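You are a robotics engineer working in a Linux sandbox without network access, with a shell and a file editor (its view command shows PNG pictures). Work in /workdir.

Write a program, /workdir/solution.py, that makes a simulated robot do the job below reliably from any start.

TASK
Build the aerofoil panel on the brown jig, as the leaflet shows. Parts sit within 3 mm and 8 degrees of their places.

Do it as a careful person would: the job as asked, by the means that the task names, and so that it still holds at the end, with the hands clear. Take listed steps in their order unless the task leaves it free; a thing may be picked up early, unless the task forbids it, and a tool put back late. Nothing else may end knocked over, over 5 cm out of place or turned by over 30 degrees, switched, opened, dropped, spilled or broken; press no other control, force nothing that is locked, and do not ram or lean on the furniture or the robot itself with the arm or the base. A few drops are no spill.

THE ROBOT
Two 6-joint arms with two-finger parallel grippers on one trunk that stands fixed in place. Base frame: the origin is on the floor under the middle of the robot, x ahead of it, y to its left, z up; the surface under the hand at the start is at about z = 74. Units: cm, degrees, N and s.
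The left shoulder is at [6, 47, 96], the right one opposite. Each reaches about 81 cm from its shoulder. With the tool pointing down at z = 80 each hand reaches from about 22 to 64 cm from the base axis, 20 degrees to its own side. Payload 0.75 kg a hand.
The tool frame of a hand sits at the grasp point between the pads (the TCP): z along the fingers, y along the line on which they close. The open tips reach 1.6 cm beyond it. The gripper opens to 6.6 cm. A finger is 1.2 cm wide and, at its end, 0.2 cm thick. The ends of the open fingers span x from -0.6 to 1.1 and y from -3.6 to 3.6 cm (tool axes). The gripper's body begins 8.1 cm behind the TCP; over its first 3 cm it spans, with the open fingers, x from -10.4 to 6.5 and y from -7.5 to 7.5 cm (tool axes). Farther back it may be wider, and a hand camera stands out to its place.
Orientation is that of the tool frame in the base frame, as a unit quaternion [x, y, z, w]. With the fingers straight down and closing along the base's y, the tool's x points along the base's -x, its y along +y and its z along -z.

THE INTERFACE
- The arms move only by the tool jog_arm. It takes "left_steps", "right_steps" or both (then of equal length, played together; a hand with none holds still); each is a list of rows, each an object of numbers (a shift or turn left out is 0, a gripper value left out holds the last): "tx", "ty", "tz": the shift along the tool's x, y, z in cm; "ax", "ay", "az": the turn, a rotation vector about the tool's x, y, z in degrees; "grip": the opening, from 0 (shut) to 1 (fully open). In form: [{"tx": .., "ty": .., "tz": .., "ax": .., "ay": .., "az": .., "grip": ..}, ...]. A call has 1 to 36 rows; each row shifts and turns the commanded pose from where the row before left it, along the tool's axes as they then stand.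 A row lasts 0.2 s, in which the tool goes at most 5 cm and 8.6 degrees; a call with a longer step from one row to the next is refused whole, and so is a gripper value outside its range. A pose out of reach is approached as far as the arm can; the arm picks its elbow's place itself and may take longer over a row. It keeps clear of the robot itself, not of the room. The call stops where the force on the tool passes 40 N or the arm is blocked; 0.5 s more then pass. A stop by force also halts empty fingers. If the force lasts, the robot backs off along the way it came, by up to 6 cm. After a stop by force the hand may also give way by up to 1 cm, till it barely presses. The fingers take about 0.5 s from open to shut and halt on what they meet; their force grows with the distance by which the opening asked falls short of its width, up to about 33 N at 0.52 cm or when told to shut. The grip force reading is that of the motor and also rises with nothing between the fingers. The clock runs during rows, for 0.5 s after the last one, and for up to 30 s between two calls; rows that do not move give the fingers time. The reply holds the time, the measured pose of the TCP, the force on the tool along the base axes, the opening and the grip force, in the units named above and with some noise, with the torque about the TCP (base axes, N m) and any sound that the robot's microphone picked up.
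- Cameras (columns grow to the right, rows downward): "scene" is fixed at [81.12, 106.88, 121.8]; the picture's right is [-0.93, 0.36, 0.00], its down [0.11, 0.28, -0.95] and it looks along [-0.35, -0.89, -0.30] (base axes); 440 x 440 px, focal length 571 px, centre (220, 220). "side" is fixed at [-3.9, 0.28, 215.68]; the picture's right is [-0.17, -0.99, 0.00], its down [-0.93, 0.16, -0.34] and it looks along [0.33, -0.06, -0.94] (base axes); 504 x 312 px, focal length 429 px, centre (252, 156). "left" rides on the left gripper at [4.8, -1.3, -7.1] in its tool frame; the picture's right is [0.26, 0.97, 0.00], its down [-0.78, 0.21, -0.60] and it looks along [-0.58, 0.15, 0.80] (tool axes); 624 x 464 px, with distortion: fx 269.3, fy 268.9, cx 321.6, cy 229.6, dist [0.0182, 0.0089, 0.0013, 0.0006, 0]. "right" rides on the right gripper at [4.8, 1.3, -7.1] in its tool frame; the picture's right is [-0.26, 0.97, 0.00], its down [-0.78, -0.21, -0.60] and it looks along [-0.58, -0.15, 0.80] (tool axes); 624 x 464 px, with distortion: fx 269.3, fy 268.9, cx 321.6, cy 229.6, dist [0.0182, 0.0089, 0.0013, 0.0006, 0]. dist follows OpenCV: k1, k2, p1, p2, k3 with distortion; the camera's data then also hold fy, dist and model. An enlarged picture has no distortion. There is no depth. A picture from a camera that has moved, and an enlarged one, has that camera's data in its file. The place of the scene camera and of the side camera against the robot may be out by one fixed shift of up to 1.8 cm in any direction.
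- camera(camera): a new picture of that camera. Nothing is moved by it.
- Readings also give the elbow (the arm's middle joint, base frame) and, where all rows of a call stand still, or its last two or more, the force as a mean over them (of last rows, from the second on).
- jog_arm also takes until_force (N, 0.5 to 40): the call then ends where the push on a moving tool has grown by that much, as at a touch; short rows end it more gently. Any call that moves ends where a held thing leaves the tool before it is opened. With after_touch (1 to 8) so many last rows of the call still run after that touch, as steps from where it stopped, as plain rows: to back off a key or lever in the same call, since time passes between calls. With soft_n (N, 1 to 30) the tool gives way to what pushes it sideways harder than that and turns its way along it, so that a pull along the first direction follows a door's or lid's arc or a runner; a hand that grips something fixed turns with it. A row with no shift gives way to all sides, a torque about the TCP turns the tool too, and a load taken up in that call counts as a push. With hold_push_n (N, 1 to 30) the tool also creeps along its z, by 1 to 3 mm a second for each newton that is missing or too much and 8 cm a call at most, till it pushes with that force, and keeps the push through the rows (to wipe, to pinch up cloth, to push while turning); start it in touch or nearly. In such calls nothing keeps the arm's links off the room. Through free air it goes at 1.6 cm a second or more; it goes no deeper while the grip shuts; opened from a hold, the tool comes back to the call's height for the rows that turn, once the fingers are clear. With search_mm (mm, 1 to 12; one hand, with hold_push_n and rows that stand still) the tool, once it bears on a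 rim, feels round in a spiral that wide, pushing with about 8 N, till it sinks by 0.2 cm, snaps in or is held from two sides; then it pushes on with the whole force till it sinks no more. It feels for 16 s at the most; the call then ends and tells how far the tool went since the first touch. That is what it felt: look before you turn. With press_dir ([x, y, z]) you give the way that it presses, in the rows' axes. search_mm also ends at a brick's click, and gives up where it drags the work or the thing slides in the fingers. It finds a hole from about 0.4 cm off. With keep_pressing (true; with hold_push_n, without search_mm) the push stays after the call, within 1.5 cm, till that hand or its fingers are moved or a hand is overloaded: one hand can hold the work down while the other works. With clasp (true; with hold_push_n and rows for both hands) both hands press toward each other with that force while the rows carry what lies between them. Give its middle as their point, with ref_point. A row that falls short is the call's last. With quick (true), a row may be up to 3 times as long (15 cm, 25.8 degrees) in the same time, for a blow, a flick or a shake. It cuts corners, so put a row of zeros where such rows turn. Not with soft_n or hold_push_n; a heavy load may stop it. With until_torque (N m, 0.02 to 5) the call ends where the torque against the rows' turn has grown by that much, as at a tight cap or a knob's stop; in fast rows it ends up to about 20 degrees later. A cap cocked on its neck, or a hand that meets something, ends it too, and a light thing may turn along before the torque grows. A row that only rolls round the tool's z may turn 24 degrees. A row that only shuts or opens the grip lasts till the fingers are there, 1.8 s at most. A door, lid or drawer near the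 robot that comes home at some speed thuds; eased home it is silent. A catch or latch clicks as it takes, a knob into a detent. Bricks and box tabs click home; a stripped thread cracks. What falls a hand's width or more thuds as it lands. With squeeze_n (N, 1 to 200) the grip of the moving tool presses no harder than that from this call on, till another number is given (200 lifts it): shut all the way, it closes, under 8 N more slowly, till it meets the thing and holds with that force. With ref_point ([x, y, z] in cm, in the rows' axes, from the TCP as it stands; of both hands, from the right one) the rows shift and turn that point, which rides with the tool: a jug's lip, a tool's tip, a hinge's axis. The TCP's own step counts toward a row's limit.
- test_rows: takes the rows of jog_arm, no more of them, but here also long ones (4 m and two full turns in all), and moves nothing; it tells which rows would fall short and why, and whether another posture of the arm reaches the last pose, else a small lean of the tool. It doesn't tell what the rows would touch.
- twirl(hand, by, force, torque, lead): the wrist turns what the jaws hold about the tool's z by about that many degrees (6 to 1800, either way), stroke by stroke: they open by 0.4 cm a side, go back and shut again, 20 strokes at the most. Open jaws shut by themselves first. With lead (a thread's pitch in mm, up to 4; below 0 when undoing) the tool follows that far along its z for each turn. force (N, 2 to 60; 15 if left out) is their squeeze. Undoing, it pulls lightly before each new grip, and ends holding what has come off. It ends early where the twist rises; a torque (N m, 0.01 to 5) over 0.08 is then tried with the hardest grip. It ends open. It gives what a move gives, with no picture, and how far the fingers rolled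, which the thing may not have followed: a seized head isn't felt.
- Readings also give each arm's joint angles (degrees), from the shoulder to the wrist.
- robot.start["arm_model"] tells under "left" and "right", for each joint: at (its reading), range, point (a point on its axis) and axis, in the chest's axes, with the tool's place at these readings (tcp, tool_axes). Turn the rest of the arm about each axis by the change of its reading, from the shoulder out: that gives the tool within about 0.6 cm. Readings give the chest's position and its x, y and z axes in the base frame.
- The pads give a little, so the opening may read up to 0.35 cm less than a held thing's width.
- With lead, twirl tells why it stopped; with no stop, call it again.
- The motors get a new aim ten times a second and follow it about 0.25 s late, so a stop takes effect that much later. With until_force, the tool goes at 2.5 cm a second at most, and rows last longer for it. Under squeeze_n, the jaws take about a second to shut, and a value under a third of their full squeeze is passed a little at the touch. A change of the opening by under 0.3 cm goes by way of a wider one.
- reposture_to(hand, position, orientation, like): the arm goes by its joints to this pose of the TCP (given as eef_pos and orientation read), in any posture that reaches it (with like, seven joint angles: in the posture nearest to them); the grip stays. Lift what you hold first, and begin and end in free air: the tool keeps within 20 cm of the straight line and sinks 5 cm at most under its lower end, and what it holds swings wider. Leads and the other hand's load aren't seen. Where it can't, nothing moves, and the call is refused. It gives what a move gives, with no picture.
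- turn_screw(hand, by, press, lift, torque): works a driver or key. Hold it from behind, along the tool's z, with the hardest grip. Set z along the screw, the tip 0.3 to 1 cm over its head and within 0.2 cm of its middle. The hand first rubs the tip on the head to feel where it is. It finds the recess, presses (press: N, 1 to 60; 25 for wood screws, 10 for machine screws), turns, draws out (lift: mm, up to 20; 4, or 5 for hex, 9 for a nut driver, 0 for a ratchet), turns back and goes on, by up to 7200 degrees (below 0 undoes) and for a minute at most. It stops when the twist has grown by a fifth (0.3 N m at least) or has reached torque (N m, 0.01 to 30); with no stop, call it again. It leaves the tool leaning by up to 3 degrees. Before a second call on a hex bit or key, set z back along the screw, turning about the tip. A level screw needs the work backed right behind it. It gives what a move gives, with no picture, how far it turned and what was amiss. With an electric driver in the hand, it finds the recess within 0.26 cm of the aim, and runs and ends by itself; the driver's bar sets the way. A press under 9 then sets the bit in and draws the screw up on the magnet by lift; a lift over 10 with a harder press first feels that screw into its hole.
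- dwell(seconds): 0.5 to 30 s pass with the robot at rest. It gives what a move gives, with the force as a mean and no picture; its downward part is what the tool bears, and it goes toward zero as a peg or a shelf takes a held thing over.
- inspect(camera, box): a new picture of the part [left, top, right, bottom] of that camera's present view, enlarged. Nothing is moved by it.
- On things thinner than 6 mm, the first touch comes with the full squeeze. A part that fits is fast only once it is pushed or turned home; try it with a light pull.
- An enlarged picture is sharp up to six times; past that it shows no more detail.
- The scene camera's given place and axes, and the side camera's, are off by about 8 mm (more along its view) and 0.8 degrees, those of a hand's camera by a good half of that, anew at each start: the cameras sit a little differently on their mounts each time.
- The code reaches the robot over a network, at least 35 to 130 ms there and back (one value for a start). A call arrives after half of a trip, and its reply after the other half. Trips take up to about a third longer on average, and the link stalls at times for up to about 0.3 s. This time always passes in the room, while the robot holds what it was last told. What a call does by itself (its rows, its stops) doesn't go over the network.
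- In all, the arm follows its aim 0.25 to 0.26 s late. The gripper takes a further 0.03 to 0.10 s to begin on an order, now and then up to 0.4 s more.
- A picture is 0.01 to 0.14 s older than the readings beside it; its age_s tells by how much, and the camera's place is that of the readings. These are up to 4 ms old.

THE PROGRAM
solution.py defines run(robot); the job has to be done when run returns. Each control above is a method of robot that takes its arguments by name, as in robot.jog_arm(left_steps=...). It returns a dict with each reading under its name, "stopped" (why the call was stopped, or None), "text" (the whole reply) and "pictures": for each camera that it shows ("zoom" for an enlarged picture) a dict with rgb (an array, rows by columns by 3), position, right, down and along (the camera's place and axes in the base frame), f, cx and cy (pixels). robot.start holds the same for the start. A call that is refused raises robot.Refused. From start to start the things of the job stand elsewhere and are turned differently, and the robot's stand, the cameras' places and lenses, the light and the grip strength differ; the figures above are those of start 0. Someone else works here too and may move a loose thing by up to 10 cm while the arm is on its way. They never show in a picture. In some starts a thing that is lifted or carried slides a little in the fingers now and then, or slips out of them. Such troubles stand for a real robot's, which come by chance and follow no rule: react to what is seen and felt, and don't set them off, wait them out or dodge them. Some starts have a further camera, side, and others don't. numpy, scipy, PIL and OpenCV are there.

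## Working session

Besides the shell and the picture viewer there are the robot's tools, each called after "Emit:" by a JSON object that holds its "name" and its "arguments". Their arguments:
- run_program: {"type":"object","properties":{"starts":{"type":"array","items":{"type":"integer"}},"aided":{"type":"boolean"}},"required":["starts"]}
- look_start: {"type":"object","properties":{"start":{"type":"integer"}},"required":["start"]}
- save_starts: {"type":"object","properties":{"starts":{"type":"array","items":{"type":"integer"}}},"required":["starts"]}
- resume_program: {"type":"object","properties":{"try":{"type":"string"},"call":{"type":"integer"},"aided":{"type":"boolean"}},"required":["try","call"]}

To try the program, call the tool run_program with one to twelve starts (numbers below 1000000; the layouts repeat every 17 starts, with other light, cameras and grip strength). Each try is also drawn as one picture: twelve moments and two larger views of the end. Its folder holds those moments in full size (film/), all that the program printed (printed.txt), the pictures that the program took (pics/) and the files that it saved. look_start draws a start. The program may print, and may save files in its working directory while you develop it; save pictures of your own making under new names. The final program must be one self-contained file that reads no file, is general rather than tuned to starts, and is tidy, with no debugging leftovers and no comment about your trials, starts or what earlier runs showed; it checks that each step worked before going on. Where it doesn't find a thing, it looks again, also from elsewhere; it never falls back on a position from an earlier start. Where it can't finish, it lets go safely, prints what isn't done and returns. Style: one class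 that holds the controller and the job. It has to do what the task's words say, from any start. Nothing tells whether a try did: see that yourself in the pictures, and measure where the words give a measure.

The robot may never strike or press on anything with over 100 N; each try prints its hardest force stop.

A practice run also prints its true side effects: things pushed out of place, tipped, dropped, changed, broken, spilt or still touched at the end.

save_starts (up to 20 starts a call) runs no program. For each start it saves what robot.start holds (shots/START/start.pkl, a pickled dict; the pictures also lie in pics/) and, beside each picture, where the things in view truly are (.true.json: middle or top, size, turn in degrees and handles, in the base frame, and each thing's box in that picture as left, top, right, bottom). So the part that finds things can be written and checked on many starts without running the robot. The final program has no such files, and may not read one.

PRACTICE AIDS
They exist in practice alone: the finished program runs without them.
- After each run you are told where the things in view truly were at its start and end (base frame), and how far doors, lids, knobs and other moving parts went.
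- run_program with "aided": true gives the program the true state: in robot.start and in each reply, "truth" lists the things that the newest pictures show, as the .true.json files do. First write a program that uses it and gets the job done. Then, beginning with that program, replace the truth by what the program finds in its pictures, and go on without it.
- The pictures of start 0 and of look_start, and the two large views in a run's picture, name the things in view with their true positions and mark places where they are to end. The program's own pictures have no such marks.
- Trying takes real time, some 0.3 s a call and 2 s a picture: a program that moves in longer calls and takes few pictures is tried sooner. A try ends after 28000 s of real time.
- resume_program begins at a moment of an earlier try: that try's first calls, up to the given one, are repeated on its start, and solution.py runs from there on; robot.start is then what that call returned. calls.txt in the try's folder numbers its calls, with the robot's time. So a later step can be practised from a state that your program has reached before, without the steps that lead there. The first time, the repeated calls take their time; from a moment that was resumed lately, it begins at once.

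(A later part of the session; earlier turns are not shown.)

```bash
cd /workdir; cat src/e_core.py
```

```text
class Failed(Exception):
    """A step did not work."""


class PanelBuilder:
    RELAY = 12      # what a change of hands costs in a plan

    def __init__(self, robot):
        self.robot = robot
        self.right, self.left = self.arms = Arm("right", robot.start), Arm("left", robot.start)
        self.jig, self.board, self.fittings = Thing(jig()), Shape(), Shape()
        self.board.add_solid(self.jig.shape.solids[0][0])
        self.fittings.solids = self.jig.shape.solids[1:]
        self.room, self.trunk, self.leaflet = Thing(room()), Thing(trunk(), np.eye(4)), Thing(leaflet())
        self.rack, self.stand = Thing(rack()), Thing(stand())
        for arm in self.arms:
            arm.body = Thing(gripper(6.6), arm.tool())
        self.things = [self.jig, self.room, self.trunk, self.leaflet, self.rack, self.stand, self.right.body, self.left.body]
        self.kinds, self.steps, self.known_pairs = kinds(), leaflet_steps(), {}
        self.hints = []         # kinds of parts, each with a spot that is worth a closer look
        self.failures = 0       # in the present step
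        self.reference = self.jig.shape
        self.random = np.random.default_rng(0)
        per_arm = [2.0] * 6 + [0.12] * 3 + [0.4] * 3 + [0.1] * 3
        self.covariance = np.diag(np.array(per_arm * 2 + [5.0, 5.0, 5.0]) ** 2)

    # ------------------------------------------------------------ calls

    def call(self, name, **arguments):
        try:
            reply = getattr(self.robot, name)(**arguments)
        except self.robot.Refused as refusal:
            raise Failed(f"a call was refused: {refusal}")
        for arm in self.arms:
            arm.update(reply)
        self.move_hands()
        return reply

    def move_hands(self):
        """Brings the places of the hands, and of what they hold, up to date."""
        for arm in self.arms:
            arm.body.shape, arm.body.place = gripper(opened(arm.width, 0)), arm.tool()
            if arm.held:
                arm.held.place = arm.tool() @ arm.hold

    def holder(self, thing):
        return next((arm for arm in self.arms if arm.held is thing), None)

    def other(self, arm):
        return self.arms[1 - self.arms.index(arm)]

    def drive(self, arm, aims, rest=0, width=None, **options):
        """Leads an arm's aim through joint postures, a row for each, and rests for some rows."""
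        tools = arm.forward(np.r_[[arm.aim], np.reshape(aims, (-1, 6)), np.zeros((0, 6))])
        steps = np.r_[log6(inv(tools[:-1]) @ tools[1:]) if len(aims) else np.zeros((0, 6)), np.zeros((rest, 6))]
        rows = [dict(zip(("tx", "ty", "tz", "ax", "ay", "az"), map(float, step))) for step in steps]
        if width is not None:
            rows[0]["grip"] = float(np.clip(width / 6.6, 0, 1))
        for first in range(0, len(rows), 36):
            reply = self.call("jog_arm", **{arm.name + "_steps": rows[first:first + 36]}, **options)
            if reply["stopped"] or "out of reach" in reply["text"]:
                arm.aim, arm.slack, arm.adrift, arm.parked = arm.q + arm.droop(arm.q), np.zeros(6), True, False
                raise Failed(f"the {arm.name} arm did not finish a move: {reply['stopped'] or 'out of reach'}")
        for aim in aims:
            arm.aim, arm.slack, arm.parked = aim, np.clip(arm.slack + aim - arm.aim, -Arm.PLAY, Arm.PLAY), False

    def pin(self, arm):
        """Rows only shift the aim; where it is in doubt, this sets it outright, a little above the hand."""
        arm.aim, arm.slack = arm.q + arm.droop(arm.q) - [0, 1.5, 0, 0, 0, 0], -Arm.PLAY * [0, 1, 0, 0, 0, 0]
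        tool = arm.forward(arm.aim)
        self.call("reposture_to", hand=arm.name, position=tool[:3, 3].tolist(), like=np.insert(arm.aim * arm.signs, 2, 0).tolist(),
                  orientation=Rotation.from_matrix(tool[:3, :3]).as_quat().tolist())
        arm.adrift = False

    @staticmethod
    def spaced(arm, corners, step=3.0, turn=6.0):
        """Postures along straight lines in the joints, close enough together to be rows."""
        path = []
        for a, b in zip(corners[:-1], corners[1:]):
            tools = arm.forward(np.linspace(a, b, 11))
            distance, angle = apart(tools[:-1], tools[1:])
            count = int(np.ceil(max(10 * distance.max() / step, 10 * angle.max() / turn, abs(b - a).max() / 8, 1e-3)))
            path.extend(np.linspace(a, b, count + 1)[1:])

    def follow(self, arm, postures, load, **options):
        """Takes the joints through postures, each aimed ahead by what its weight, a load and its friction swallow."""
        slack, last, aims = arm.slack, arm.q, []
        for q in postures:
            slack = np.where(abs(q - last) > 0.04, Arm.PLAY * np.sign(q - last), slack)
            aims.append(q + arm.droop(q) + load + slack)
            last = np.where(abs(q - last) > 0.04, q, last)
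        self.drive(arm, self.spaced(arm, [arm.aim] + aims, 4.5, 8), **options)

    def clearance(self, shape, places, skip=(), far=1.5):
        """How near a shape comes to the things at each of its places, up to far."""
        return np.min([np.full(len(places), far)] + [thing.shape.clearance(shape, inv(thing.place) @ places, far)
                                                     for thing in self.things if thing not in skip and thing.place is not None], 0)

    def free_room(self, arm, tools, width=None):
        """The clearance of a hand and of what it holds."""
        skip = (arm.held, arm.body)
        room = self.clearance(gripper(opened(arm.width if width is None else width, 0)), tools, skip)
        other = self.other(arm)
        room = np.fmin(room, elbow_room(arm, arm.joints(tools), other, other.q))
        return room if arm.held is None else np.minimum(room, self.clearance(arm.held.shape, tools @ arm.hold, skip))

    def route(self, arm, goal, width):
        """Postures that lead a hand to a goal through free air: straight if it can be, else over a net of others."""
        nodes = np.array([arm.q, goal])
        ends = arm.tool(nodes)
        rooms = self.free_room(arm, ends, width)

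        def free(postures):
            tools = arm.tool(postures)
            distance, angle = apart(ends[:, None], tools)
            return self.free_room(arm, tools, width) >= np.minimum((rooms[:, None] - 0.15 + 0.08 * distance + 0.008 * angle).min(0), 1.2)

        if rooms[1] < 0:
            raise Failed(f"there is no room for the {arm.name} hand at a pose")
        if free(self.spaced(arm, nodes, 1.5, 4)).all():
            return nodes
        back = np.array([3, 7, 12])
        drawn_back = arm.joints(np.r_[backed(ends[:, None], back), ends[:, None] @ shift(z=-back), shift(z=back) @ ends[:, None]])
        others = np.r_[drawn_back.reshape(-1, 6), [(q[0], -5, 100, 0, 80, q[5]) for q in nodes],
                       np.repeat(nodes, 15, 0) + self.random.normal(0, [5, 4, 7, 8, 8, 12], (30, 6)),
                       np.linspace(*nodes, 60) + self.random.normal([0, -8, 0, 0, 0, 0], [14, 8, 10, 10, 12, 25], (60, 6))]
        others = others[arm.room(others) > 0]
        nodes = np.r_[nodes, others[free(others)]]
        lengths, checked = np.linalg.norm((nodes[:, None] - nodes) * [1, 1, 0.8, 0.4, 0.5, 0.3], axis=2) + 4, set()
        for _ in range(250):
            path = shortest_path(lengths, 0, 1)[1]
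            if not path:
                break
            leg = next((leg for leg in zip(path[:-1], path[1:]) if leg not in checked), None)
            if leg is None:
                return nodes[path]
            checked.add(leg)
            if not free(self.spaced(arm, nodes[list(leg)], 1.5, 4)).all():
                lengths[leg] = lengths[leg[::-1]] = np.inf
        raise Failed(f"the {arm.name} arm has no free way")

    def travel(self, arm, goal, rest=2, width=None):
        if arm.adrift:
            self.pin(arm)
        arm.trim = np.eye(4)
        posture = arm.joints(goal)
        if arm.room(posture) < -2:
            raise Failed(f"a pose is out of the {arm.name} arm's reach")
        self.follow(arm, self.spaced(arm, self.route(arm, posture, max(arm.width, width or 0))), 0, rest=rest, width=width)
        arm.sag = arm.load()

    def grip(self, arm, width):
        self.drive(arm, [], 1, width)

    # ------------------------------------------------------------ looking

    def look(self, arm):
        view = View(self.robot.camera(camera=arm.name)["pictures"][arm.name])
        view.arm, view.q, view.camera = arm, arm.q.copy(), arm.tool() @ arm.mount
        view.fingers, view.free = carry(inv(arm.mount), arm.body.shape.triangles), view.valid.copy()
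        for triangle in view.pixel(view.fingers):
            cv2.fillConvexPoly(view.free, np.clip(triangle, -3000, 3000).astype(np.int32), 0)
        return view

    def screens(self, view, but=None):
        """The triangles of all things but one, in a camera's frame."""
        return np.concatenate([view.fingers] + [carry(inv(view.camera) @ thing.place, thing.shape.triangles) for thing in self.things
                                                if thing not in (but, view.arm.body) and thing.place is not None])

    def seat_camera(self, arm, view):
        """Finds the camera's true place on the hand from the outline of the open fingers."""
        shape, expected, nothing = fingers(arm.width), inv(arm.mount), np.zeros((0, 3, 3))
        across = np.arange(-1.4, 1.41, 0.07)
        places = expected @ shift(*grid(across, across, np.arange(-1.6, 1.61, 0.2)))
        start = places[view.scores(view.edges(shape, expected, nothing, 6), places, 2).argmax()]
        fit = view.fit(shape, expected, doubt(0.5, 0.3), nothing, (5, 3, 2), start)
        if fit.share > 0.6:
            arm.mount = inv(fit.place)
        return fit.share > 0.6

    def calibrate(self, view, start=None):
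        """Finds the jig in a picture and learns from it how the arm differs from its readings."""
        arm, first = view.arm, 15 * self.arms.index(view.arm)
        nudges = np.r_[np.zeros((1, 18)), np.eye(18) * 0.01]
        cameras = arm.calibrated(view.q, arm.errors + nudges[:, :15]) @ arm.mount
        places = inv(cameras) @ self.jig.place @ shift(nudges[:, 15], nudges[:, 16]) @ spin("z", nudges[:, 17])
        expected, J = places[0], np.zeros((6, 33))
        J[:, np.r_[first:first + 15, 30:33]] = log6(inv(expected) @ places[1:]).T / 0.01
        A = adjoint(inv(expected))
        spread = J @ self.covariance @ J.T + A @ doubt(0.04, 0.08) @ A.T
        place, left_over, share, _, count = view.fit(self.reference, expected, spread, self.screens(view, self.jig), (5, 3, 2), start)
        view.share = share, count, log6(inv(place @ inv(expected)))
        if share < 0.45 or count < 40:
            return False
        gain = self.covariance @ J.T @ np.linalg.inv(spread)
        change = gain @ log6(inv(expected) @ place)
        self.covariance = self.covariance - gain @ (spread - left_over) @ gain.T
        for k, each in enumerate(self.arms):
            each.errors = each.errors + change[15 * k:15 * k + 15]
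        self.jig.place = self.jig.place @ shift(*change[30:32]) @ spin("z", change[32])
        view.camera = self.jig.place @ inv(place)
        arm.trim = view.camera @ inv(arm.calibrated(view.q, arm.errors) @ arm.mount)
        self.move_hands()
        return True

    def from_above(self, view, z, x=(20, 85), y=(-70, 50), step=0.1):
        """The picture laid out on a level plane: colours, which cells the camera sees, and their places."""
        cells = np.stack(np.meshgrid(np.arange(*x, step), np.arange(*y, step), [z], indexing="ij"), -1)[:, :, 0]
        seen = carry(inv(view.camera), cells)
        pixels = view.pixel(seen)
        return np.log(view.sample(view.tone, pixels)), (view.sample(view.free, pixels) > 0) & view.inside(pixels) & (seen[..., 2] > 2), cells

    def find_jig(self, view):
        """The brown board's rough place in the room, and the jig's place in the camera's frame if its slots show."""
        colour, seen, cells = self.from_above(view, TABLE + BOARD)
        red, green, blue = np.moveaxis(colour - colour.mean(2, keepdims=True), 2, 0)
        brown = (seen & (red - blue > 0.35) & (red - green < 0.5) & (red - green > 0.05)).astype(np.uint8)
        brown = cv2.morphologyEx(brown, cv2.MORPH_CLOSE, np.ones((9, 9), np.uint8))
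        brown = cv2.morphologyEx(brown, cv2.MORPH_OPEN, np.ones((35, 35), np.uint8))
        outlines = cv2.findContours(brown, cv2.RETR_EXTERNAL, cv2.CHAIN_APPROX_SIMPLE)[0]
        if not outlines:
            return None, None
        outline = max(outlines, key=cv2.contourArea)
        corners = cells[0, 0, :2] + 0.1 * cv2.boxPoints(cv2.minAreaRect(outline))[:, ::-1]
        short = min(corners[1] - corners[0], corners[2] - corners[1], key=np.linalg.norm)
        rough = shift(*corners.mean(0), TABLE + BOARD) @ spin("z", wrap(2 * np.degrees(np.arctan2(short[1], short[0]))) / 2)
        board = cv2.erode(cv2.fillConvexPoly(0 * brown, cv2.convexHull(outline), 1), np.ones((15, 15), np.uint8))
        dark = cv2.morphologyEx(colour[..., 0], cv2.MORPH_BLACKHAT, np.ones((15, 15), np.uint8)) > 0.35
        _, _, stats, middles = cv2.connectedComponentsWithStats((dark & seen).astype(np.uint8) & board)
        spots = np.array([(*(cells[0, 0, :2] + 0.1 * middle[::-1]), TABLE + BOARD)
                          for middle, stat in zip(middles[1:], stats[1:]) if 25 < stat[4] < 200]).reshape(-1, 3)
        slots = np.array([(x, y, 0) for x in TABS for y in STATIONS])
        if len(spots) < 10 or cv2.contourArea(outline) < 55000:
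            return rough, None
        nearest = np.linalg.norm(carry(rough, slots)[:, None] - spots, axis=2).argmin(1)
        flat = (view.project(spots[nearest]) - view.centre) / view.f
        agree = cv2.findHomography(slots[:, :2], flat, cv2.RANSAC, 2.5 / view.f)[1].ravel() > 0
        if agree.sum() < 10:
            return rough, None
        guess = inv(view.camera) @ rough
        _, turn, move = cv2.solvePnP(slots[agree], flat[agree], np.eye(3), None, cv2.Rodrigues(guess[:3, :3])[0],
                                     guess[:3, 3:].copy(), True)
        return rough, pose(move.ravel(), cv2.Rodrigues(turn)[0])

    def viewpoint(self, arm, target, distance, yaw=0, lean=0, toward=None):
        """A free pose, as near to the wanted one as can be, from which the camera sees a point past the fingers."""
        outward = np.degrees(np.arctan2(*(target - arm.shoulder)[1::-1]))
        toward = outward if toward is None else toward
        turns, leans, towards = grid(np.arange(-180, 180, 20), np.arange(0, 56, 5), [toward, outward])
        costs = abs(turns) / 4 + abs(leans - lean) + 15 * (towards != toward)
        ahead = arm.mount[:3, 3] * [1, 0, 1] + distance * unit([-0.2, 0, 1])
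        poses = pose(target) @ leaning(yaw + turns, leans, towards) @ pose(-ahead)
        good = np.nonzero(arm.room(arm.joints(poses)) > 4)[0]
        for some in np.array_split(good[np.argsort(costs[good])], 12):
            free = some[self.free_room(arm, poses[some], 6.6) > 1.4] if len(some) else some
            if len(free):
                return poses[free[0]]
        raise Failed(f"the {arm.name} arm has no view of a place")

    def park(self, arm):
        """Takes a hand out of the way; if the other hand bars it, that one goes first."""
        if not arm.parked:
            try:
                self.travel(arm, arm.home, 0)
            except Failed:
                self.travel(self.other(arm), self.other(arm).home, 0)
                self.travel(arm, arm.home, 0)
            arm.parked = True

    def get_bearings(self):
        """Finds the jig and calibrates both arms on it."""
        for arm in self.arms:
            self.seat_camera(arm, View(self.robot.start["pictures"][arm.name]))
        self.park(self.left)
        for arm in self.arms:
            spots = [np.array([x, y, TABLE]) for y in (-5, -25, 15) for x in (52, 40, 64)]
            middle = None if self.jig.place is None else self.jig.place[:3, 3]
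            for _ in range(12):
                self.travel(arm, self.viewpoint(arm, spots.pop(0) if middle is None else middle, 38))
                view = self.look(arm)
                rough, start = self.find_jig(view)
                if start is not None:
                    self.jig.place = rough if self.jig.place is None else self.jig.place
                    if self.calibrate(view, start):
                        break
                middle = None if rough is None else rough[:3, 3] + self.random.normal(size=3) * [2, 2, 0]
            else:
                raise Failed("the jig was not found")
            self.furnish()
            for y, distance, yaw, lean, toward in ((6, 26, 0, 0, 0), (12, 19, 0, 0, 0), (8, 20, 0, 25, 0), (8, 20, 40, 0, 40),
                                                   (4, 20, 80, 25, 90), (4, 20, 130, 20, 40), (8, 19, 180, 35, 0)):
                target = carry(self.jig.place, (0, y * arm.side, 0))
                self.travel(arm, self.viewpoint(arm, target, distance, -arm.side * yaw, lean, -arm.side * toward))
                self.calibrate(self.look(arm))
            self.park(arm)
        along = self.covariance[:, 30:]
        self.covariance = self.covariance - along @ np.linalg.solve(along[30:], along.T)
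        self.furnish()

    def furnish(self):
        """Sets the room, the stand and, till it has been looked at, the leaflet by the jig."""
        self.stand.place = self.jig.place @ shift(-17.1, 0, 1.2 - BOARD)
        self.room.place, self.leaflet.place = self.jig.place, self.jig.place @ shift(12, 0, -BOARD)
```

```bash
cd /workdir; cat src/f_find.py
```

```text
    # ------------------------------------------------------------ finding the things

    def read_colours(self, view):
        """Gives a view its colours as against the table's, and marks the pixels where a loose part could show."""
        pixels = np.stack(np.meshgrid(np.arange(view.width), np.arange(view.height)), -1)
        x, y, _ = np.moveaxis(carry(inv(self.jig.place), view.ground(pixels, TABLE + 0.5)), -1, 0)
        to_camera, covered = inv(view.camera), np.zeros_like(view.free)
        view.board = view.silhouette(self.board, to_camera @ self.jig.place) > 0
        view.silhouette(self.fittings, to_camera @ self.jig.place, covered)
        for thing in self.things:
            if thing.place is not None and thing not in (self.jig, self.room, self.trunk, view.arm.body) and (thing.kind is None or thing.seat is not None):
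                view.silhouette(thing.shape, to_camera @ thing.place, covered)
        view.open = ((x > -25.5) & (x < 40) & (y > -55) & (y < 46) & (view.free > 0)
                     & (cv2.dilate(covered, np.ones((3, 3), np.uint8)) == 0))
        colour, table = np.log(view.tone - 15), view.open & ~view.board
        if table.sum() > 4000:
            colour -= np.median(colour[table], 0)
        elif view.board.any():
            colour -= np.median(colour[view.board], 0) - [0.22, 0.02, -0.35]
        bright = colour.mean(2)
        coarse = np.where(table, np.clip(bright * 200 + 128, 0, 255), 128).astype(np.uint8)[::6, ::6]
        around = cv2.resize(cv2.medianBlur(np.ascontiguousarray(coarse), 25), bright.shape[::-1])
        view.colours = colour[..., 0] - colour[..., 2], colour[..., 0] - colour[..., 1], bright - (around - 128.0) / 200

    def refine(self, view, thing, place, spread, reaches=(4, 2)):
        """Fits a thing in a picture near a place in the room."""
        fit = view.fit(thing.shape, inv(view.camera) @ place, spread, self.screens(view, thing), reaches)
        return fit._replace(place=view.camera @ fit.place)

    def climb(self, score, places, steps, rounds=8, frame=np.eye(4)):
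        """The best pose that random steps in a frame of its own, ever shorter, reach from many guesses, and its score."""
        for k in range(rounds):
            places = places[np.argsort(-score(places))[:20]]
            moves = self.random.normal(size=(30 * len(places), 6)) * steps * 0.7 ** k
            places = np.r_[places, np.repeat(places, 30, 0) @ frame @ exp6(moves * (self.random.random(moves.shape) < 0.6)) @ inv(frame)]
        scores = score(places)
        return places[scores.argmax()], scores.max()

    def track(self, views, thing, frame, *leeways):
        """Finds a thing near its known place, and a long part also farther along its length. Tells whether it is there."""
        quality, share, place = self.match(views, thing, thing.place, frame, leeways)
        if thing.kind.long and share > 0.3:
            by, gain = self.lengthwise(views, thing, place)
            if gain > 0.8:
                shifted = self.match(views, thing, place @ shift(y=by), frame, leeways[:1])
                if shifted[0] + 0.1 * (gain - 1) > quality:
                    quality, share, place = shifted
        views[0].share = share, quality, log6(inv(frame) @ place @ inv(thing.place) @ frame)
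        if share > 0.5:
            thing.place = place
        return share > 0.5

    def lengthwise(self, views, thing, place):
        """The shift along a long part that lays it where its edges show, and over how many more cm they then do."""
        stretched, votes = Shape().add(thing.shape, np.diag([1, 2, 1, 1])), np.zeros(177)
        for view in views:
            seen_at = inv(view.camera) @ place
            points, normals, _ = view.edges(stretched, seen_at, self.screens(view, thing), 2)
            if len(points):
                offsets, strengths = view.steps_across(view.pixel(carry(seen_at, points)), normals, 2)
                found, bins = ((abs(offsets) < 1.3) & (strengths > 0.06)).any(1), np.round(points[:, 1] / 0.4).astype(int) + 88
                votes += 0.4 * np.bincount(bins, 2.0 * found - 1, 177) / np.maximum(np.bincount(bins, minlength=177), 1)
        shifts = 0.4 * np.arange(-44, 45)
        gains = np.convolve(votes, np.ones(89), "valid") - 0.15 * abs(shifts)
        return shifts[gains.argmax()], gains.max() - gains[44]

    def match(self, views, thing, expected, frame, leeways):
        """The quality, the share of edges found and the place of a thing that may be off an expected place, in a frame,
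        by the first leeway, or, less likely, by a later one."""
        frame = inv(expected) @ frame
        sights = [(view, inv(view.camera), self.screens(view, thing)) for view in views]
        outlines = [view.edges(thing.shape, to_camera @ expected, screens, 5) for view, to_camera, screens in sights]
        if min(len(outline[0]) for outline in outlines) < 6:
            return 0.0, 0.0, expected

        def cost(places, sigmas):
            return 0.004 * ((log6(inv(expected @ frame) @ places @ frame) / sigmas) ** 2).sum(-1)

        def score(places, sigmas):
            return np.mean([view.scores(outline, inv(view.camera) @ places, 1.5)
                            for view, outline in zip(views, outlines)], 0) - cost(places, sigmas)

        def fitted(start, sigmas, handicap):
            place, spread, fits = expected, adjoint(frame) @ doubt(*sigmas) @ adjoint(frame).T, []
            for view, to_camera, screens in sights:
                fits.append(view.fit(thing.shape, to_camera @ place, spread, screens, (4, 3, 2), to_camera @ start))
                place = start = view.camera @ fits[-1].place
                spread = fits[-1].spread
            return np.mean([fit.quality for fit in fits]) - cost(place, sigmas) - handicap, np.mean([fit.share for fit in fits]), place

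        results = [fitted(expected, leeways[0], 0)]
        for k, sigmas in enumerate(np.array(leeways)):
            guesses = expected @ frame @ exp6(self.random.normal(size=(1500 + 3000 * k, 6)) * sigmas * 1.3) @ inv(frame)
            scores = score(guesses, sigmas)
            for _ in range(1 + 3 * k):
                close = np.linalg.norm(log6(inv(guesses[scores.argmax()] @ frame) @ guesses @ frame) / leeways[0] * (sigmas > leeways[0]), axis=1) < 1.5
                start = self.climb(lambda places: score(places, sigmas), guesses[close], np.array(leeways[0]) / 2, 2, frame)[0]
                results.append(fitted(start, sigmas, 0.02 + 0.04 * k))
                scores[close] = -np.inf
        return max(results, key=lambda result: result[0])

    @staticmethod
    def contrast(views, masks, inside, outside):
        """A score for poses: how much more of the masks lies under some points than under others."""
        images = [np.dstack([cv2.GaussianBlur((mask & (view.free > 0)).astype(np.float32), (0, 0), 1.0), view.free])
                  for view, mask in zip(views, masks)]

        def share(places, points):
            hits, seen = np.moveaxis(sum(view.sample(image, view.pixel(carry(inv(view.camera) @ places, points)))
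                                         for view, image in zip(views, images)).sum(1), -1, 0)
            return hits / (seen + 0.1 * len(points))

        return lambda places: share(places, inside) - sum(share(places, points) for points in outside) / len(outside)

    def find_leaflet(self, views):
        """Finds the leaflet by the step from table to paper along its foot and its sides."""
        def rim(offsets):
            u, d = grid(np.linspace(0, 1, 12), offsets)
            up, across = np.r_[d, 1 + 8 * u, 1 + 8 * u], np.r_[40 * u - 20, d - 21, 21 - d]
            return np.c_[up / 2, across, 0.45 + up * 0.87]

        paper = [abs(view.colours[0]) + 0.3 * np.maximum(view.colours[2], 0) > 0.06 for view in views]
        x, y, yaw = grid(np.arange(10, 26.0), np.arange(-10, 11, 2), np.arange(-12, 13, 3))
        self.leaflet.place, _ = self.climb(self.contrast(views, paper, rim([0.25, 0.8, 1.6]), [rim([-0.25, -0.8, -1.6])]),
                                           self.jig.place @ shift(x, y, -BOARD) @ spin("z", yaw), [0.6, 1.2, 0, 0, 0, 2])

    def find_rack(self, views):
        """Finds the rack by the edges of the ribs in it, and tells the dark end ribs from the others."""
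        plywood, lanes = self.kinds["plywood rib"], shift(y=2.6 * (np.arange(8) - 3.5))
        full = Shape().add(self.rack.shape, np.eye(4))
        for lane in lanes:
            full.add(plywood.shape, lane)
        place = self.jig.place @ shift(-1.5, 33, 1.6 - BOARD)
        for size in (1.0, 0.3):
            outlines = [view.edges(full, inv(view.camera) @ place, view.fingers, 14) for view in views]
            x, y, yaw = size * np.array(grid(np.arange(-4, 4.1, 0.8), np.arange(-4, 4.1, 0.4), np.arange(-6, 7, 3)))
            place, _ = self.climb(lambda places: sum(view.scores(outline, inv(view.camera) @ places, 1.2 + size)
                                                     for view, outline in zip(views, outlines)),
                                  place @ shift(x, y) @ spin("z", yaw), size * np.array([0.4, 0.2, 0.1, 0, 0, 1.5]), 5)
        shares = []
        for view in views:
            place, _, share, _, _ = self.refine(view, Thing(full), place, doubt(0.2, 0.2, 0.1, 0.2, 0.2, 0.5))
            shares.append(share)
        if max(shares) < 0.45:
            return False
        self.rack.place, view = place, views[-1]
        face = [(x, 0.25 * np.sign((inv(place) @ view.camera)[1, 3]), z) for x, z in ((-5, 2.1), (-4.4, 2.1), (-2, 2.1), (-1, 2.05), (0.5, 1.9))]
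        warmth = np.median(view.sample(view.colours[0], view.project(carry(place @ lanes, face))), 1)
        for lane, rank in zip(lanes, warmth.argsort().argsort()):
            kind = self.kinds["end rib"] if rank < 2 else plywood
            self.things.append(Thing(kind.shape, place @ lane, kind))
        return True

    def find_bars(self, views, kind, count):
        """Notes up to so many more long parts of a kind that show in some pictures."""
        masks = [kind.colour(*view.colours) & view.open & ~view.board for view in views]
        along = np.linspace(-17.2, 17.2, 40)
        axis = np.c_[0 * along, along, 0 * along]
        ends = [np.array([(0, end * y, 0) for y in (17.9, 18.3, 18.8, 19.5, 20.5, 22, 23.5)]) for end in (-1, 1)]

        def outside(heights, low, high):
            return np.maximum(TABLE + low - heights, 0) + 0.05 * np.maximum(heights - TABLE - high, 0)

        for _ in range(count):
            for view, mask in zip(views, masks):
                for known in self.loose(kind):
                    mask &= cv2.dilate(view.silhouette(kind.shape, inv(view.camera) @ known.place), np.ones((7, 7), np.uint8)) == 0
            spots = np.concatenate([view.ground(np.argwhere(mask)[:, ::-1], TABLE + 1) for view, mask in zip(views, masks)])
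            if len(spots) < 300:
                break
            a, b = spots[self.random.integers(len(spots), size=(2, 4000))]
            guesses = (pose(a) @ spin("z", np.degrees(np.arctan2(*(b - a).T[1::-1])) % 180 - 90)
                       @ shift(0, self.random.uniform(-12, 12, len(a)), self.random.uniform(-0.6, 0.6, len(a))))
            score = self.contrast(views, masks, axis, [axis[::2] + [0.9, 0, 0], axis[::2] - [0.9, 0, 0], *ends])
            for _ in range(2):
                place, merit = self.climb(lambda places: score(places) - outside(carry(places, axis[[0, -1]])[..., 2], 0.3, 1.8).sum(1),
                                          guesses, [0.3, 2, 0.4, 1.5, 0, 1])
                guesses = place @ shift(*grid([-0.3, 0, 0.3], np.arange(-15, 15, 0.2), [-0.6, 0, 0.6]))
            if merit < 0.45:
                break
            thing, spread = Thing(kind.shape, place, kind), doubt(0.2, 0.4, 0.4, 1.2, 12 * (kind.name == "spruce spar") + 0.1, 0.5)
            for view in views:
                thing.place, spread, share, _, _ = self.refine(view, thing, thing.place, spread + doubt(0.06, 0.1))
                thing.merit = max(thing.merit, merit + share)
            self.note(thing)

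    @staticmethod
    def lying(place, slack=1.0):
        """The covariance, in its own frame, of a part that lies on a level surface."""
        A = adjoint(inv(pose(R=place[:3, :3])))
        return A @ doubt(0.4 * slack, 0.4 * slack, 0.2, 0.6, 0.6, 6 * slack) @ A.T

    def blobs(self, view, kind):
        """The patches of a kind's colour that are about its size: where each lies, and its mask."""
        mask = (kind.colour(*view.colours) & view.open).astype(np.uint8)
        mask = cv2.morphologyEx(mask, cv2.MORPH_OPEN, np.ones((3, 3), np.uint8))
        if kind.white is not None:
            near = cv2.distanceTransform(1 - mask, cv2.DIST_L2, 3) < 1.7 * view.f / (view.camera[2, 3] - TABLE)
            mask[near & view.open & ((view.colours[2] > 0.22) | (view.colours[0] < -0.35))] = 1
        mask = cv2.morphologyEx(mask, cv2.MORPH_CLOSE, np.ones((7, 7), np.uint8))
        sizes = np.sort(np.ptp(kind.shape.cloud, axis=0))
        for outline in cv2.findContours(mask, cv2.RETR_EXTERNAL, cv2.CHAIN_APPROX_NONE)[0]:
            outline = cv2.convexHull(outline)
            pixel = outline[:, 0].astype(float).mean(0)
            middle = view.ground(pixel, TABLE + 1.3)
            rays = unit(view.ground(outline[:, 0], TABLE) - view.camera[:3, 3]) * np.linalg.norm(middle - view.camera[:3, 3])
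            area = np.linalg.norm(np.cross(rays - rays.mean(0), np.roll(rays, 1, 0) - rays.mean(0)).sum(0)) / 2
            if 0.18 < area / (sizes[1] * sizes[2]) < 1.9:
                yield middle, cv2.fillConvexPoly(np.zeros_like(mask), outline, 1)

    def explain(self, view, thing, mask):
        """The merit of the resting pose of a part that best fills a patch, and that pose."""
        left, top, width, height = cv2.boundingRect(mask)
        margin = max(width, height) // 2 + 4
        window = np.s_[max(top - margin, 0):top + height + margin, max(left - margin, 0):left + width + margin]
        corner, patch = (window[1].start, window[0].start), mask[window] > 0
        rows, columns = np.nonzero(patch)
        centre, to_camera = np.array([columns.mean(), rows.mean()]) + corner, inv(view.camera)
        def drawn(place, floor):
            known = patch | view.open[window] & ~(view.board[window] & (floor == TABLE))
            return (view.silhouette(thing.shape, to_camera @ place, np.zeros(patch.shape, np.uint8), corner) > 0) & known

        def overlap(place, floor):
            own = drawn(place, floor)
            return (own & patch).sum() / (patch.sum() + 0.5 * (own & ~patch).sum()) + whiteness(place)

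        def whiteness(place):
            if thing.kind.white is None:
                return 0
            return 0.4 * np.clip(4 * view.sample(view.colours[2], view.project(carry(place, thing.kind.white))) + 0.4, 0, 1).mean() - 0.1

        def lies_there(place, floor):
            gaps = self.board.gap(carry(inv(self.jig.place) @ shift(z=-0.8 * (floor > TABLE)) @ place, thing.shape.cloud), 1)
            return gaps.min() > -0.5 if floor == TABLE else (gaps < 0).sum() > 0.1 * len(gaps)

        guesses = []
        for floor in (TABLE, TABLE + BOARD):
            edge = (abs(carry(inv(self.jig.place), view.ground(centre, floor + 1))[:2]) - (9.5, 19)).max()
            for k, rest in enumerate(thing.kind.rests if (edge > -2 if floor == TABLE else edge < 0.5) else []):
                half = carry(rest, thing.shape.solids[0][0])[:, 2].mean()
                middle = view.ground(centre, floor + half)
                for yaw in range(0, 360, 15):
                    place = shift(*middle[:2], floor) @ spin("z", yaw) @ rest
                    rows, columns = np.nonzero(drawn(place, floor))
                    if len(rows):
                        place = pose(middle - view.ground(np.array([columns.mean(), rows.mean()]) + corner, floor + half)) @ place
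                        if edge > 4 or lies_there(place, floor):
                            guesses.append((overlap(place, floor) + 0.05 * (k == 0), k, floor, place))
        results = []
        for _, k, floor, place in sorted(guesses, key=lambda guess: -guess[0]):
            if len(results) < 6 and all(apart(place, other @ thing.kind.turns)[1].min() > 25 for _, other in results):
                place, _, share, _, found = self.refine(view, thing, place, self.lying(place), (6, 3, 2))
                results.append((overlap(place, floor) + share + 0.02 * found / np.sqrt(patch.sum()) + 0.08 * (k == 0), place))
        return max(results, key=lambda result: result[0], default=(0, None))

    def note(self, thing):
        """Enters a loose part that was seen well enough, unless a better sighting has its place."""
        rivals = [other for other in self.things if other.kind and self.overlap(thing, other)]
        if thing.merit > 1.5 and all(other.seat is None and not self.holder(other) and other.merit < thing.merit for other in rivals):
            self.things = [other for other in self.things if other not in rivals] + [thing]

    @staticmethod
    def overlap(one, other):
        return other.shape.gap(carry(inv(other.place) @ one.place, one.shape.cloud * 0.6 + one.shape.cloud.mean(0) * 0.4), 0.3).mean() < 0.2

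    def scan(self, view, among=None):
        """Notes the small parts that a picture shows, and the spots that only look like one."""
        for kind in among or [self.kinds[name] for name in ("foam block", "tray", "servo", "pitot block")]:
            for middle, mask in self.blobs(view, kind):
                thing = Thing(kind.shape, None, kind)
                if np.linalg.norm(middle - view.camera[:3, 3]) < 46:
                    thing.merit, thing.place = self.explain(view, thing, mask)
                if thing.merit > 1.6:
                    self.note(thing)
                else:
                    self.hints.append((kind, middle))

    def forget(self, thing):
        self.things.remove(thing)
        self.hints.append((thing.kind, thing.place[:3, 3]))

    def find_again(self, view, thing):
        """Measures a loose part from close by; if it is gone, it is forgotten."""
        before, kind = thing.place, thing.kind
        self.read_colours(view)
        if kind.long or "rib" in kind.name:
            if self.track([view], thing, before, [0.25, 0.25, 0.25, 1.5, 6 if kind.name == "spruce spar" else 1, 1]):
                return
        else:
            for middle, mask in self.blobs(view, kind):
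                if np.linalg.norm(middle - before[:3, 3]) < 3.5:
                    merit, place = self.explain(view, thing, mask)
                    if merit > 1.5:
                        thing.merit, thing.place = merit, min(place @ kind.turns, key=lambda each: apart(each, before)[1])
                        return
        self.forget(thing)
        if not kind.long:
            self.scan(view, [kind])
        raise Failed(f"a {kind.name} is not where it was")
```

```bash
cd /workdir; cat src/g_plan.py
```

```text
    # ------------------------------------------------------------ planning

    def reach_costs(self, places, tools):
        """For each place of a part, what it costs the arms to hold it by each grasp: the right arm's columns, then the left's."""
        room = np.concatenate([arm.room(arm.joints(places[:, None] @ tools)) for arm in self.arms], 1)
        return np.where(room > 3, np.maximum(14 - room, 0) / 5, np.inf)

    def access_costs(self, thing, places, tools, openings, lift, leeway=0.0):
        """The same where the part lies among other things and the open hand has to come and go from above."""
        costs = np.maximum(self.reach_costs(places, tools), self.reach_costs(shift(z=4) @ places, tools))
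        poses = places[:, None] @ np.r_[tools, tools]
        costs[poses[..., 2, 2] > -0.5] = np.inf
        costs += np.maximum((poses @ self.right.mount)[..., 2, 2] + 0.75, 0) * 5
        skip = [thing] + [arm.body for arm in self.arms]
        for opening in np.unique(openings):
            chosen = np.isfinite(costs) & (np.r_[openings, openings] == opening)
            if chosen.any():
                room = np.minimum(*(self.clearance(gripper(opening), way, skip, 0.7)
                                    for way in (shift(z=lift) @ poses[chosen], backed(poses[chosen], 2.5))))
                room += np.broadcast_to(leeway, costs.shape)[chosen]
                costs[chosen] += np.where(room > 0.03, 5 * np.maximum(0.7 - room, 0), np.inf)
        return costs

    def table_places(self, thing):
        """Places on free parts of the table where a part may be put down."""
        x, y = grid(np.arange(-20, 21, 3), np.arange(-48, 30, 3))
        spots = self.jig.place @ shift(x, y, 1 - BOARD)
        ball = Shape().box(span(0, 1), span(0, 1), (0, 1))
        need = np.ptp(thing.shape.cloud, axis=0).max() / 2 + 2.5
        spots = spots[self.clearance(ball, spots, [thing, self.room] + [arm.body for arm in self.arms], need) >= need]
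        distances = np.array([abs(np.linalg.norm(spots[:, :2, 3] - arm.shoulder[:2], axis=1) - 38) for arm in self.arms])
        best = sorted({each.argmin() for each in (*distances, distances.max(0))}) if len(spots) and not thing.kind.long else []
        return (spots[best, None, None] @ shift(z=-1) @ spin("z", np.arange(0, 360, 20))[:, None] @ thing.kind.rests[:1]).reshape(-1, 4, 4)

    def meeting_places(self):
        """Places in the air, between the arms, where a part may change hands."""
        x, y, z = self.random.uniform((32, -12, TABLE + 16), (46, 6, TABLE + 30), (700, 3)).T
        return shift(x, y, z) @ pose(R=Rotation.random(len(x), random_state=self.random).as_matrix())

    def covered(self, thing):
        """Whether a seated part keeps this one from being lifted."""
        return self.clearance(thing.shape, shift(z=1.1) @ thing.place[None], [other for other in self.things if not other.seat])[0] < -0.2

    def plan(self, thing, seat):
        """The cheapest way to bring a part to its seat, over changes of hands and of grasp.

        Gives the cost and the first move: a method and its arguments."""
        kind, holder = thing.kind, self.holder(thing)
        if not holder and self.covered(thing):
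            return np.inf, None, None
        grasps = kind.grasps + ([(inv(holder.hold), holder.span, 0.0)] if holder else [])
        tools, widths, own = (np.array(column) for column in zip(*grasps))
        n, own = len(grasps), np.r_[own, own]
        own = own + np.random.default_rng(self.failures).random(2 * n) * min(2.5 * self.failures, 12)     # try other ways after a failure
        sources = thing.place @ kind.turns
        goals = (shift(z=kind.drops)[:, None] @ self.jig.place @ seat.place @ kind.turns).reshape(-1, 4, 4)
        leeway = np.tile(0.25 * (np.arange(n) >= len(kind.grasps)), 2)
        seating = self.access_costs(thing, goals, tools, opened(widths, 0.5), 0, leeway) + np.repeat(kind.drops - kind.drops[0], len(kind.turns))[:, None] * 6
        graph = np.full((2 * n + 2, 2 * n + 2), np.inf)
        graph[:-2, -1] = seating.min(0) + own + 1
        if holder:
            graph[-2, self.arms.index(holder) * n + n - 1] = 1
        else:
            taking = np.maximum(*(self.access_costs(thing, sources, tools, opened(widths, by), 0.3) for by in (1.4, 0.1)))
            graph[-2, :-2] = taking.min(0) + own / 2 + 1
        relays, moves = None, {}
        if (graph[-2] + graph[:, -1]).min() > self.RELAY + 6:
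            relays = [(places, self.reach_costs(places, tools)) for places in (self.meeting_places(), self.table_places(thing))]
            relays[1][1][np.tile((relays[1][0][:, None] @ tools)[..., 2, 2] > -0.5, 2)] = np.inf
            air, table = (np.isfinite(costs).T.astype(np.float32) @ np.isfinite(costs) > 0 for _, costs in relays)
            air &= np.arange(2 * n)[:, None] // n != np.arange(2 * n) // n
            if holder:
                air[:, [n - 1, 2 * n - 1]] = table[:, [n - 1, 2 * n - 1]] = False
        for _ in range(1500):
            if relays:
                graph[:-2, :-2] = np.where(air, self.RELAY, np.where(table, 1.3 * self.RELAY, np.inf)) + own / 2
            total, route = shortest_path(graph, 2 * n, 2 * n + 1)
            route = route[1:-1]
            if not route:
                break
            untried = [pair for pair in zip(route[:-1], route[1:]) if pair not in moves]
            if not untried:
                arm, grasp = self.arms[route[0] // n], grasps[route[0] % n]
                if not holder:
                    return total, self.pick, (arm, thing, sources[taking[:, route[0]].argmin()], grasp)
                if len(route) == 1:
                    return total, self.insert, (arm, seat, goals[seating[:, route[0]].argmin()])
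                return total, *moves[route[0], route[1]]
            a, b = untried[0]
            giver, taker = self.arms[a // n], self.arms[b // n]
            if air[a, b]:
                air[a] &= np.tile(self.side_by_side(kind, grasps[a % n]) + [False] * bool(holder), 2)
                place = self.meeting(thing, *relays[0], (a, b), (grasps[a % n], grasps[b % n])) if air[a, b] else None
                air[a, b] = place is not None
                if air[a, b]:
                    moves[a, b] = self.hand_over, (giver, taker, place, grasps[b % n])
            else:
                places, costs = relays[1]
                for node in (a, b):
                    if node not in moves:
                        moves[node] = costs[:, node] = self.access_costs(
                            thing, places, tools[[node % n]], opened(widths[[node % n]]), 0.3)[:, node // n]
                        table[node] = table[:, node] = table[node] & np.isfinite(costs + costs[:, [node]]).any(0)
                if table[a, b]:
                    moves[a, b] = self.put_down, (giver, places[(costs[:, a] + costs[:, b]).argmin()])
        return np.inf, None, None

    def side_by_side(self, kind, grasp):
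        """Which of a kind's grasps leave room for this one at the same time, also as the hands come and go."""
        key = kind.name, grasp[0].tobytes()
        if key not in self.known_pairs:
            tools, widths, _ = (np.array(column) for column in zip(*kind.grasps))
            room = np.zeros(len(tools))
            for width in np.unique(widths):
                others = inv(grasp[0]) @ tools[widths == width]
                room[widths == width] = np.min([gripper(opened(grasp[1], 0.8)).clearance(
                    gripper(opened(width)), shift(z=leaving) @ others @ shift(z=-coming), 0.4) for coming, leaving in ((0, 0), (6, 0), (0, 6))], 0)
            self.known_pairs[key] = list(room > 0.3)
        return self.known_pairs[key]

    def meeting(self, thing, places, costs, nodes, grasps):
        """The best of some places for two hands to hold a part at once, if any will do."""
        arms = [self.arms[2 * node // costs.shape[1]] for node in nodes]
        total = costs[:, nodes].sum(1)
        places, total = places[np.isfinite(total)], total[np.isfinite(total)]
        postures = [[arm.joints(places @ grasp[0] @ shift(z=-back)) for back in (0, 6)] for arm, grasp in zip(arms, grasps)]
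        total = total + sum(abs(q[0] - arm.q).max(1) / 150 + np.where(arm.room(q[1]) > 3, 0, np.inf) for arm, q in zip(arms, postures))
        total[~(elbow_room(arms[0], postures[0][0], arms[1], postures[1][0]) > 2)] = np.inf
        skip = [thing] + [arm.body for arm in arms]
        for k in np.argsort(total)[:min(6, np.isfinite(total).sum())]:
            shapes = [(thing.shape, places[[k]])] + [(gripper(3.0), places[[k]] @ grasp[0] @ shift(z=np.array([0, -6]))) for grasp in grasps]
            if all(self.clearance(shape, at, skip, 3).min() >= 3 for shape, at in shapes):
                return places[k]
        return None
```

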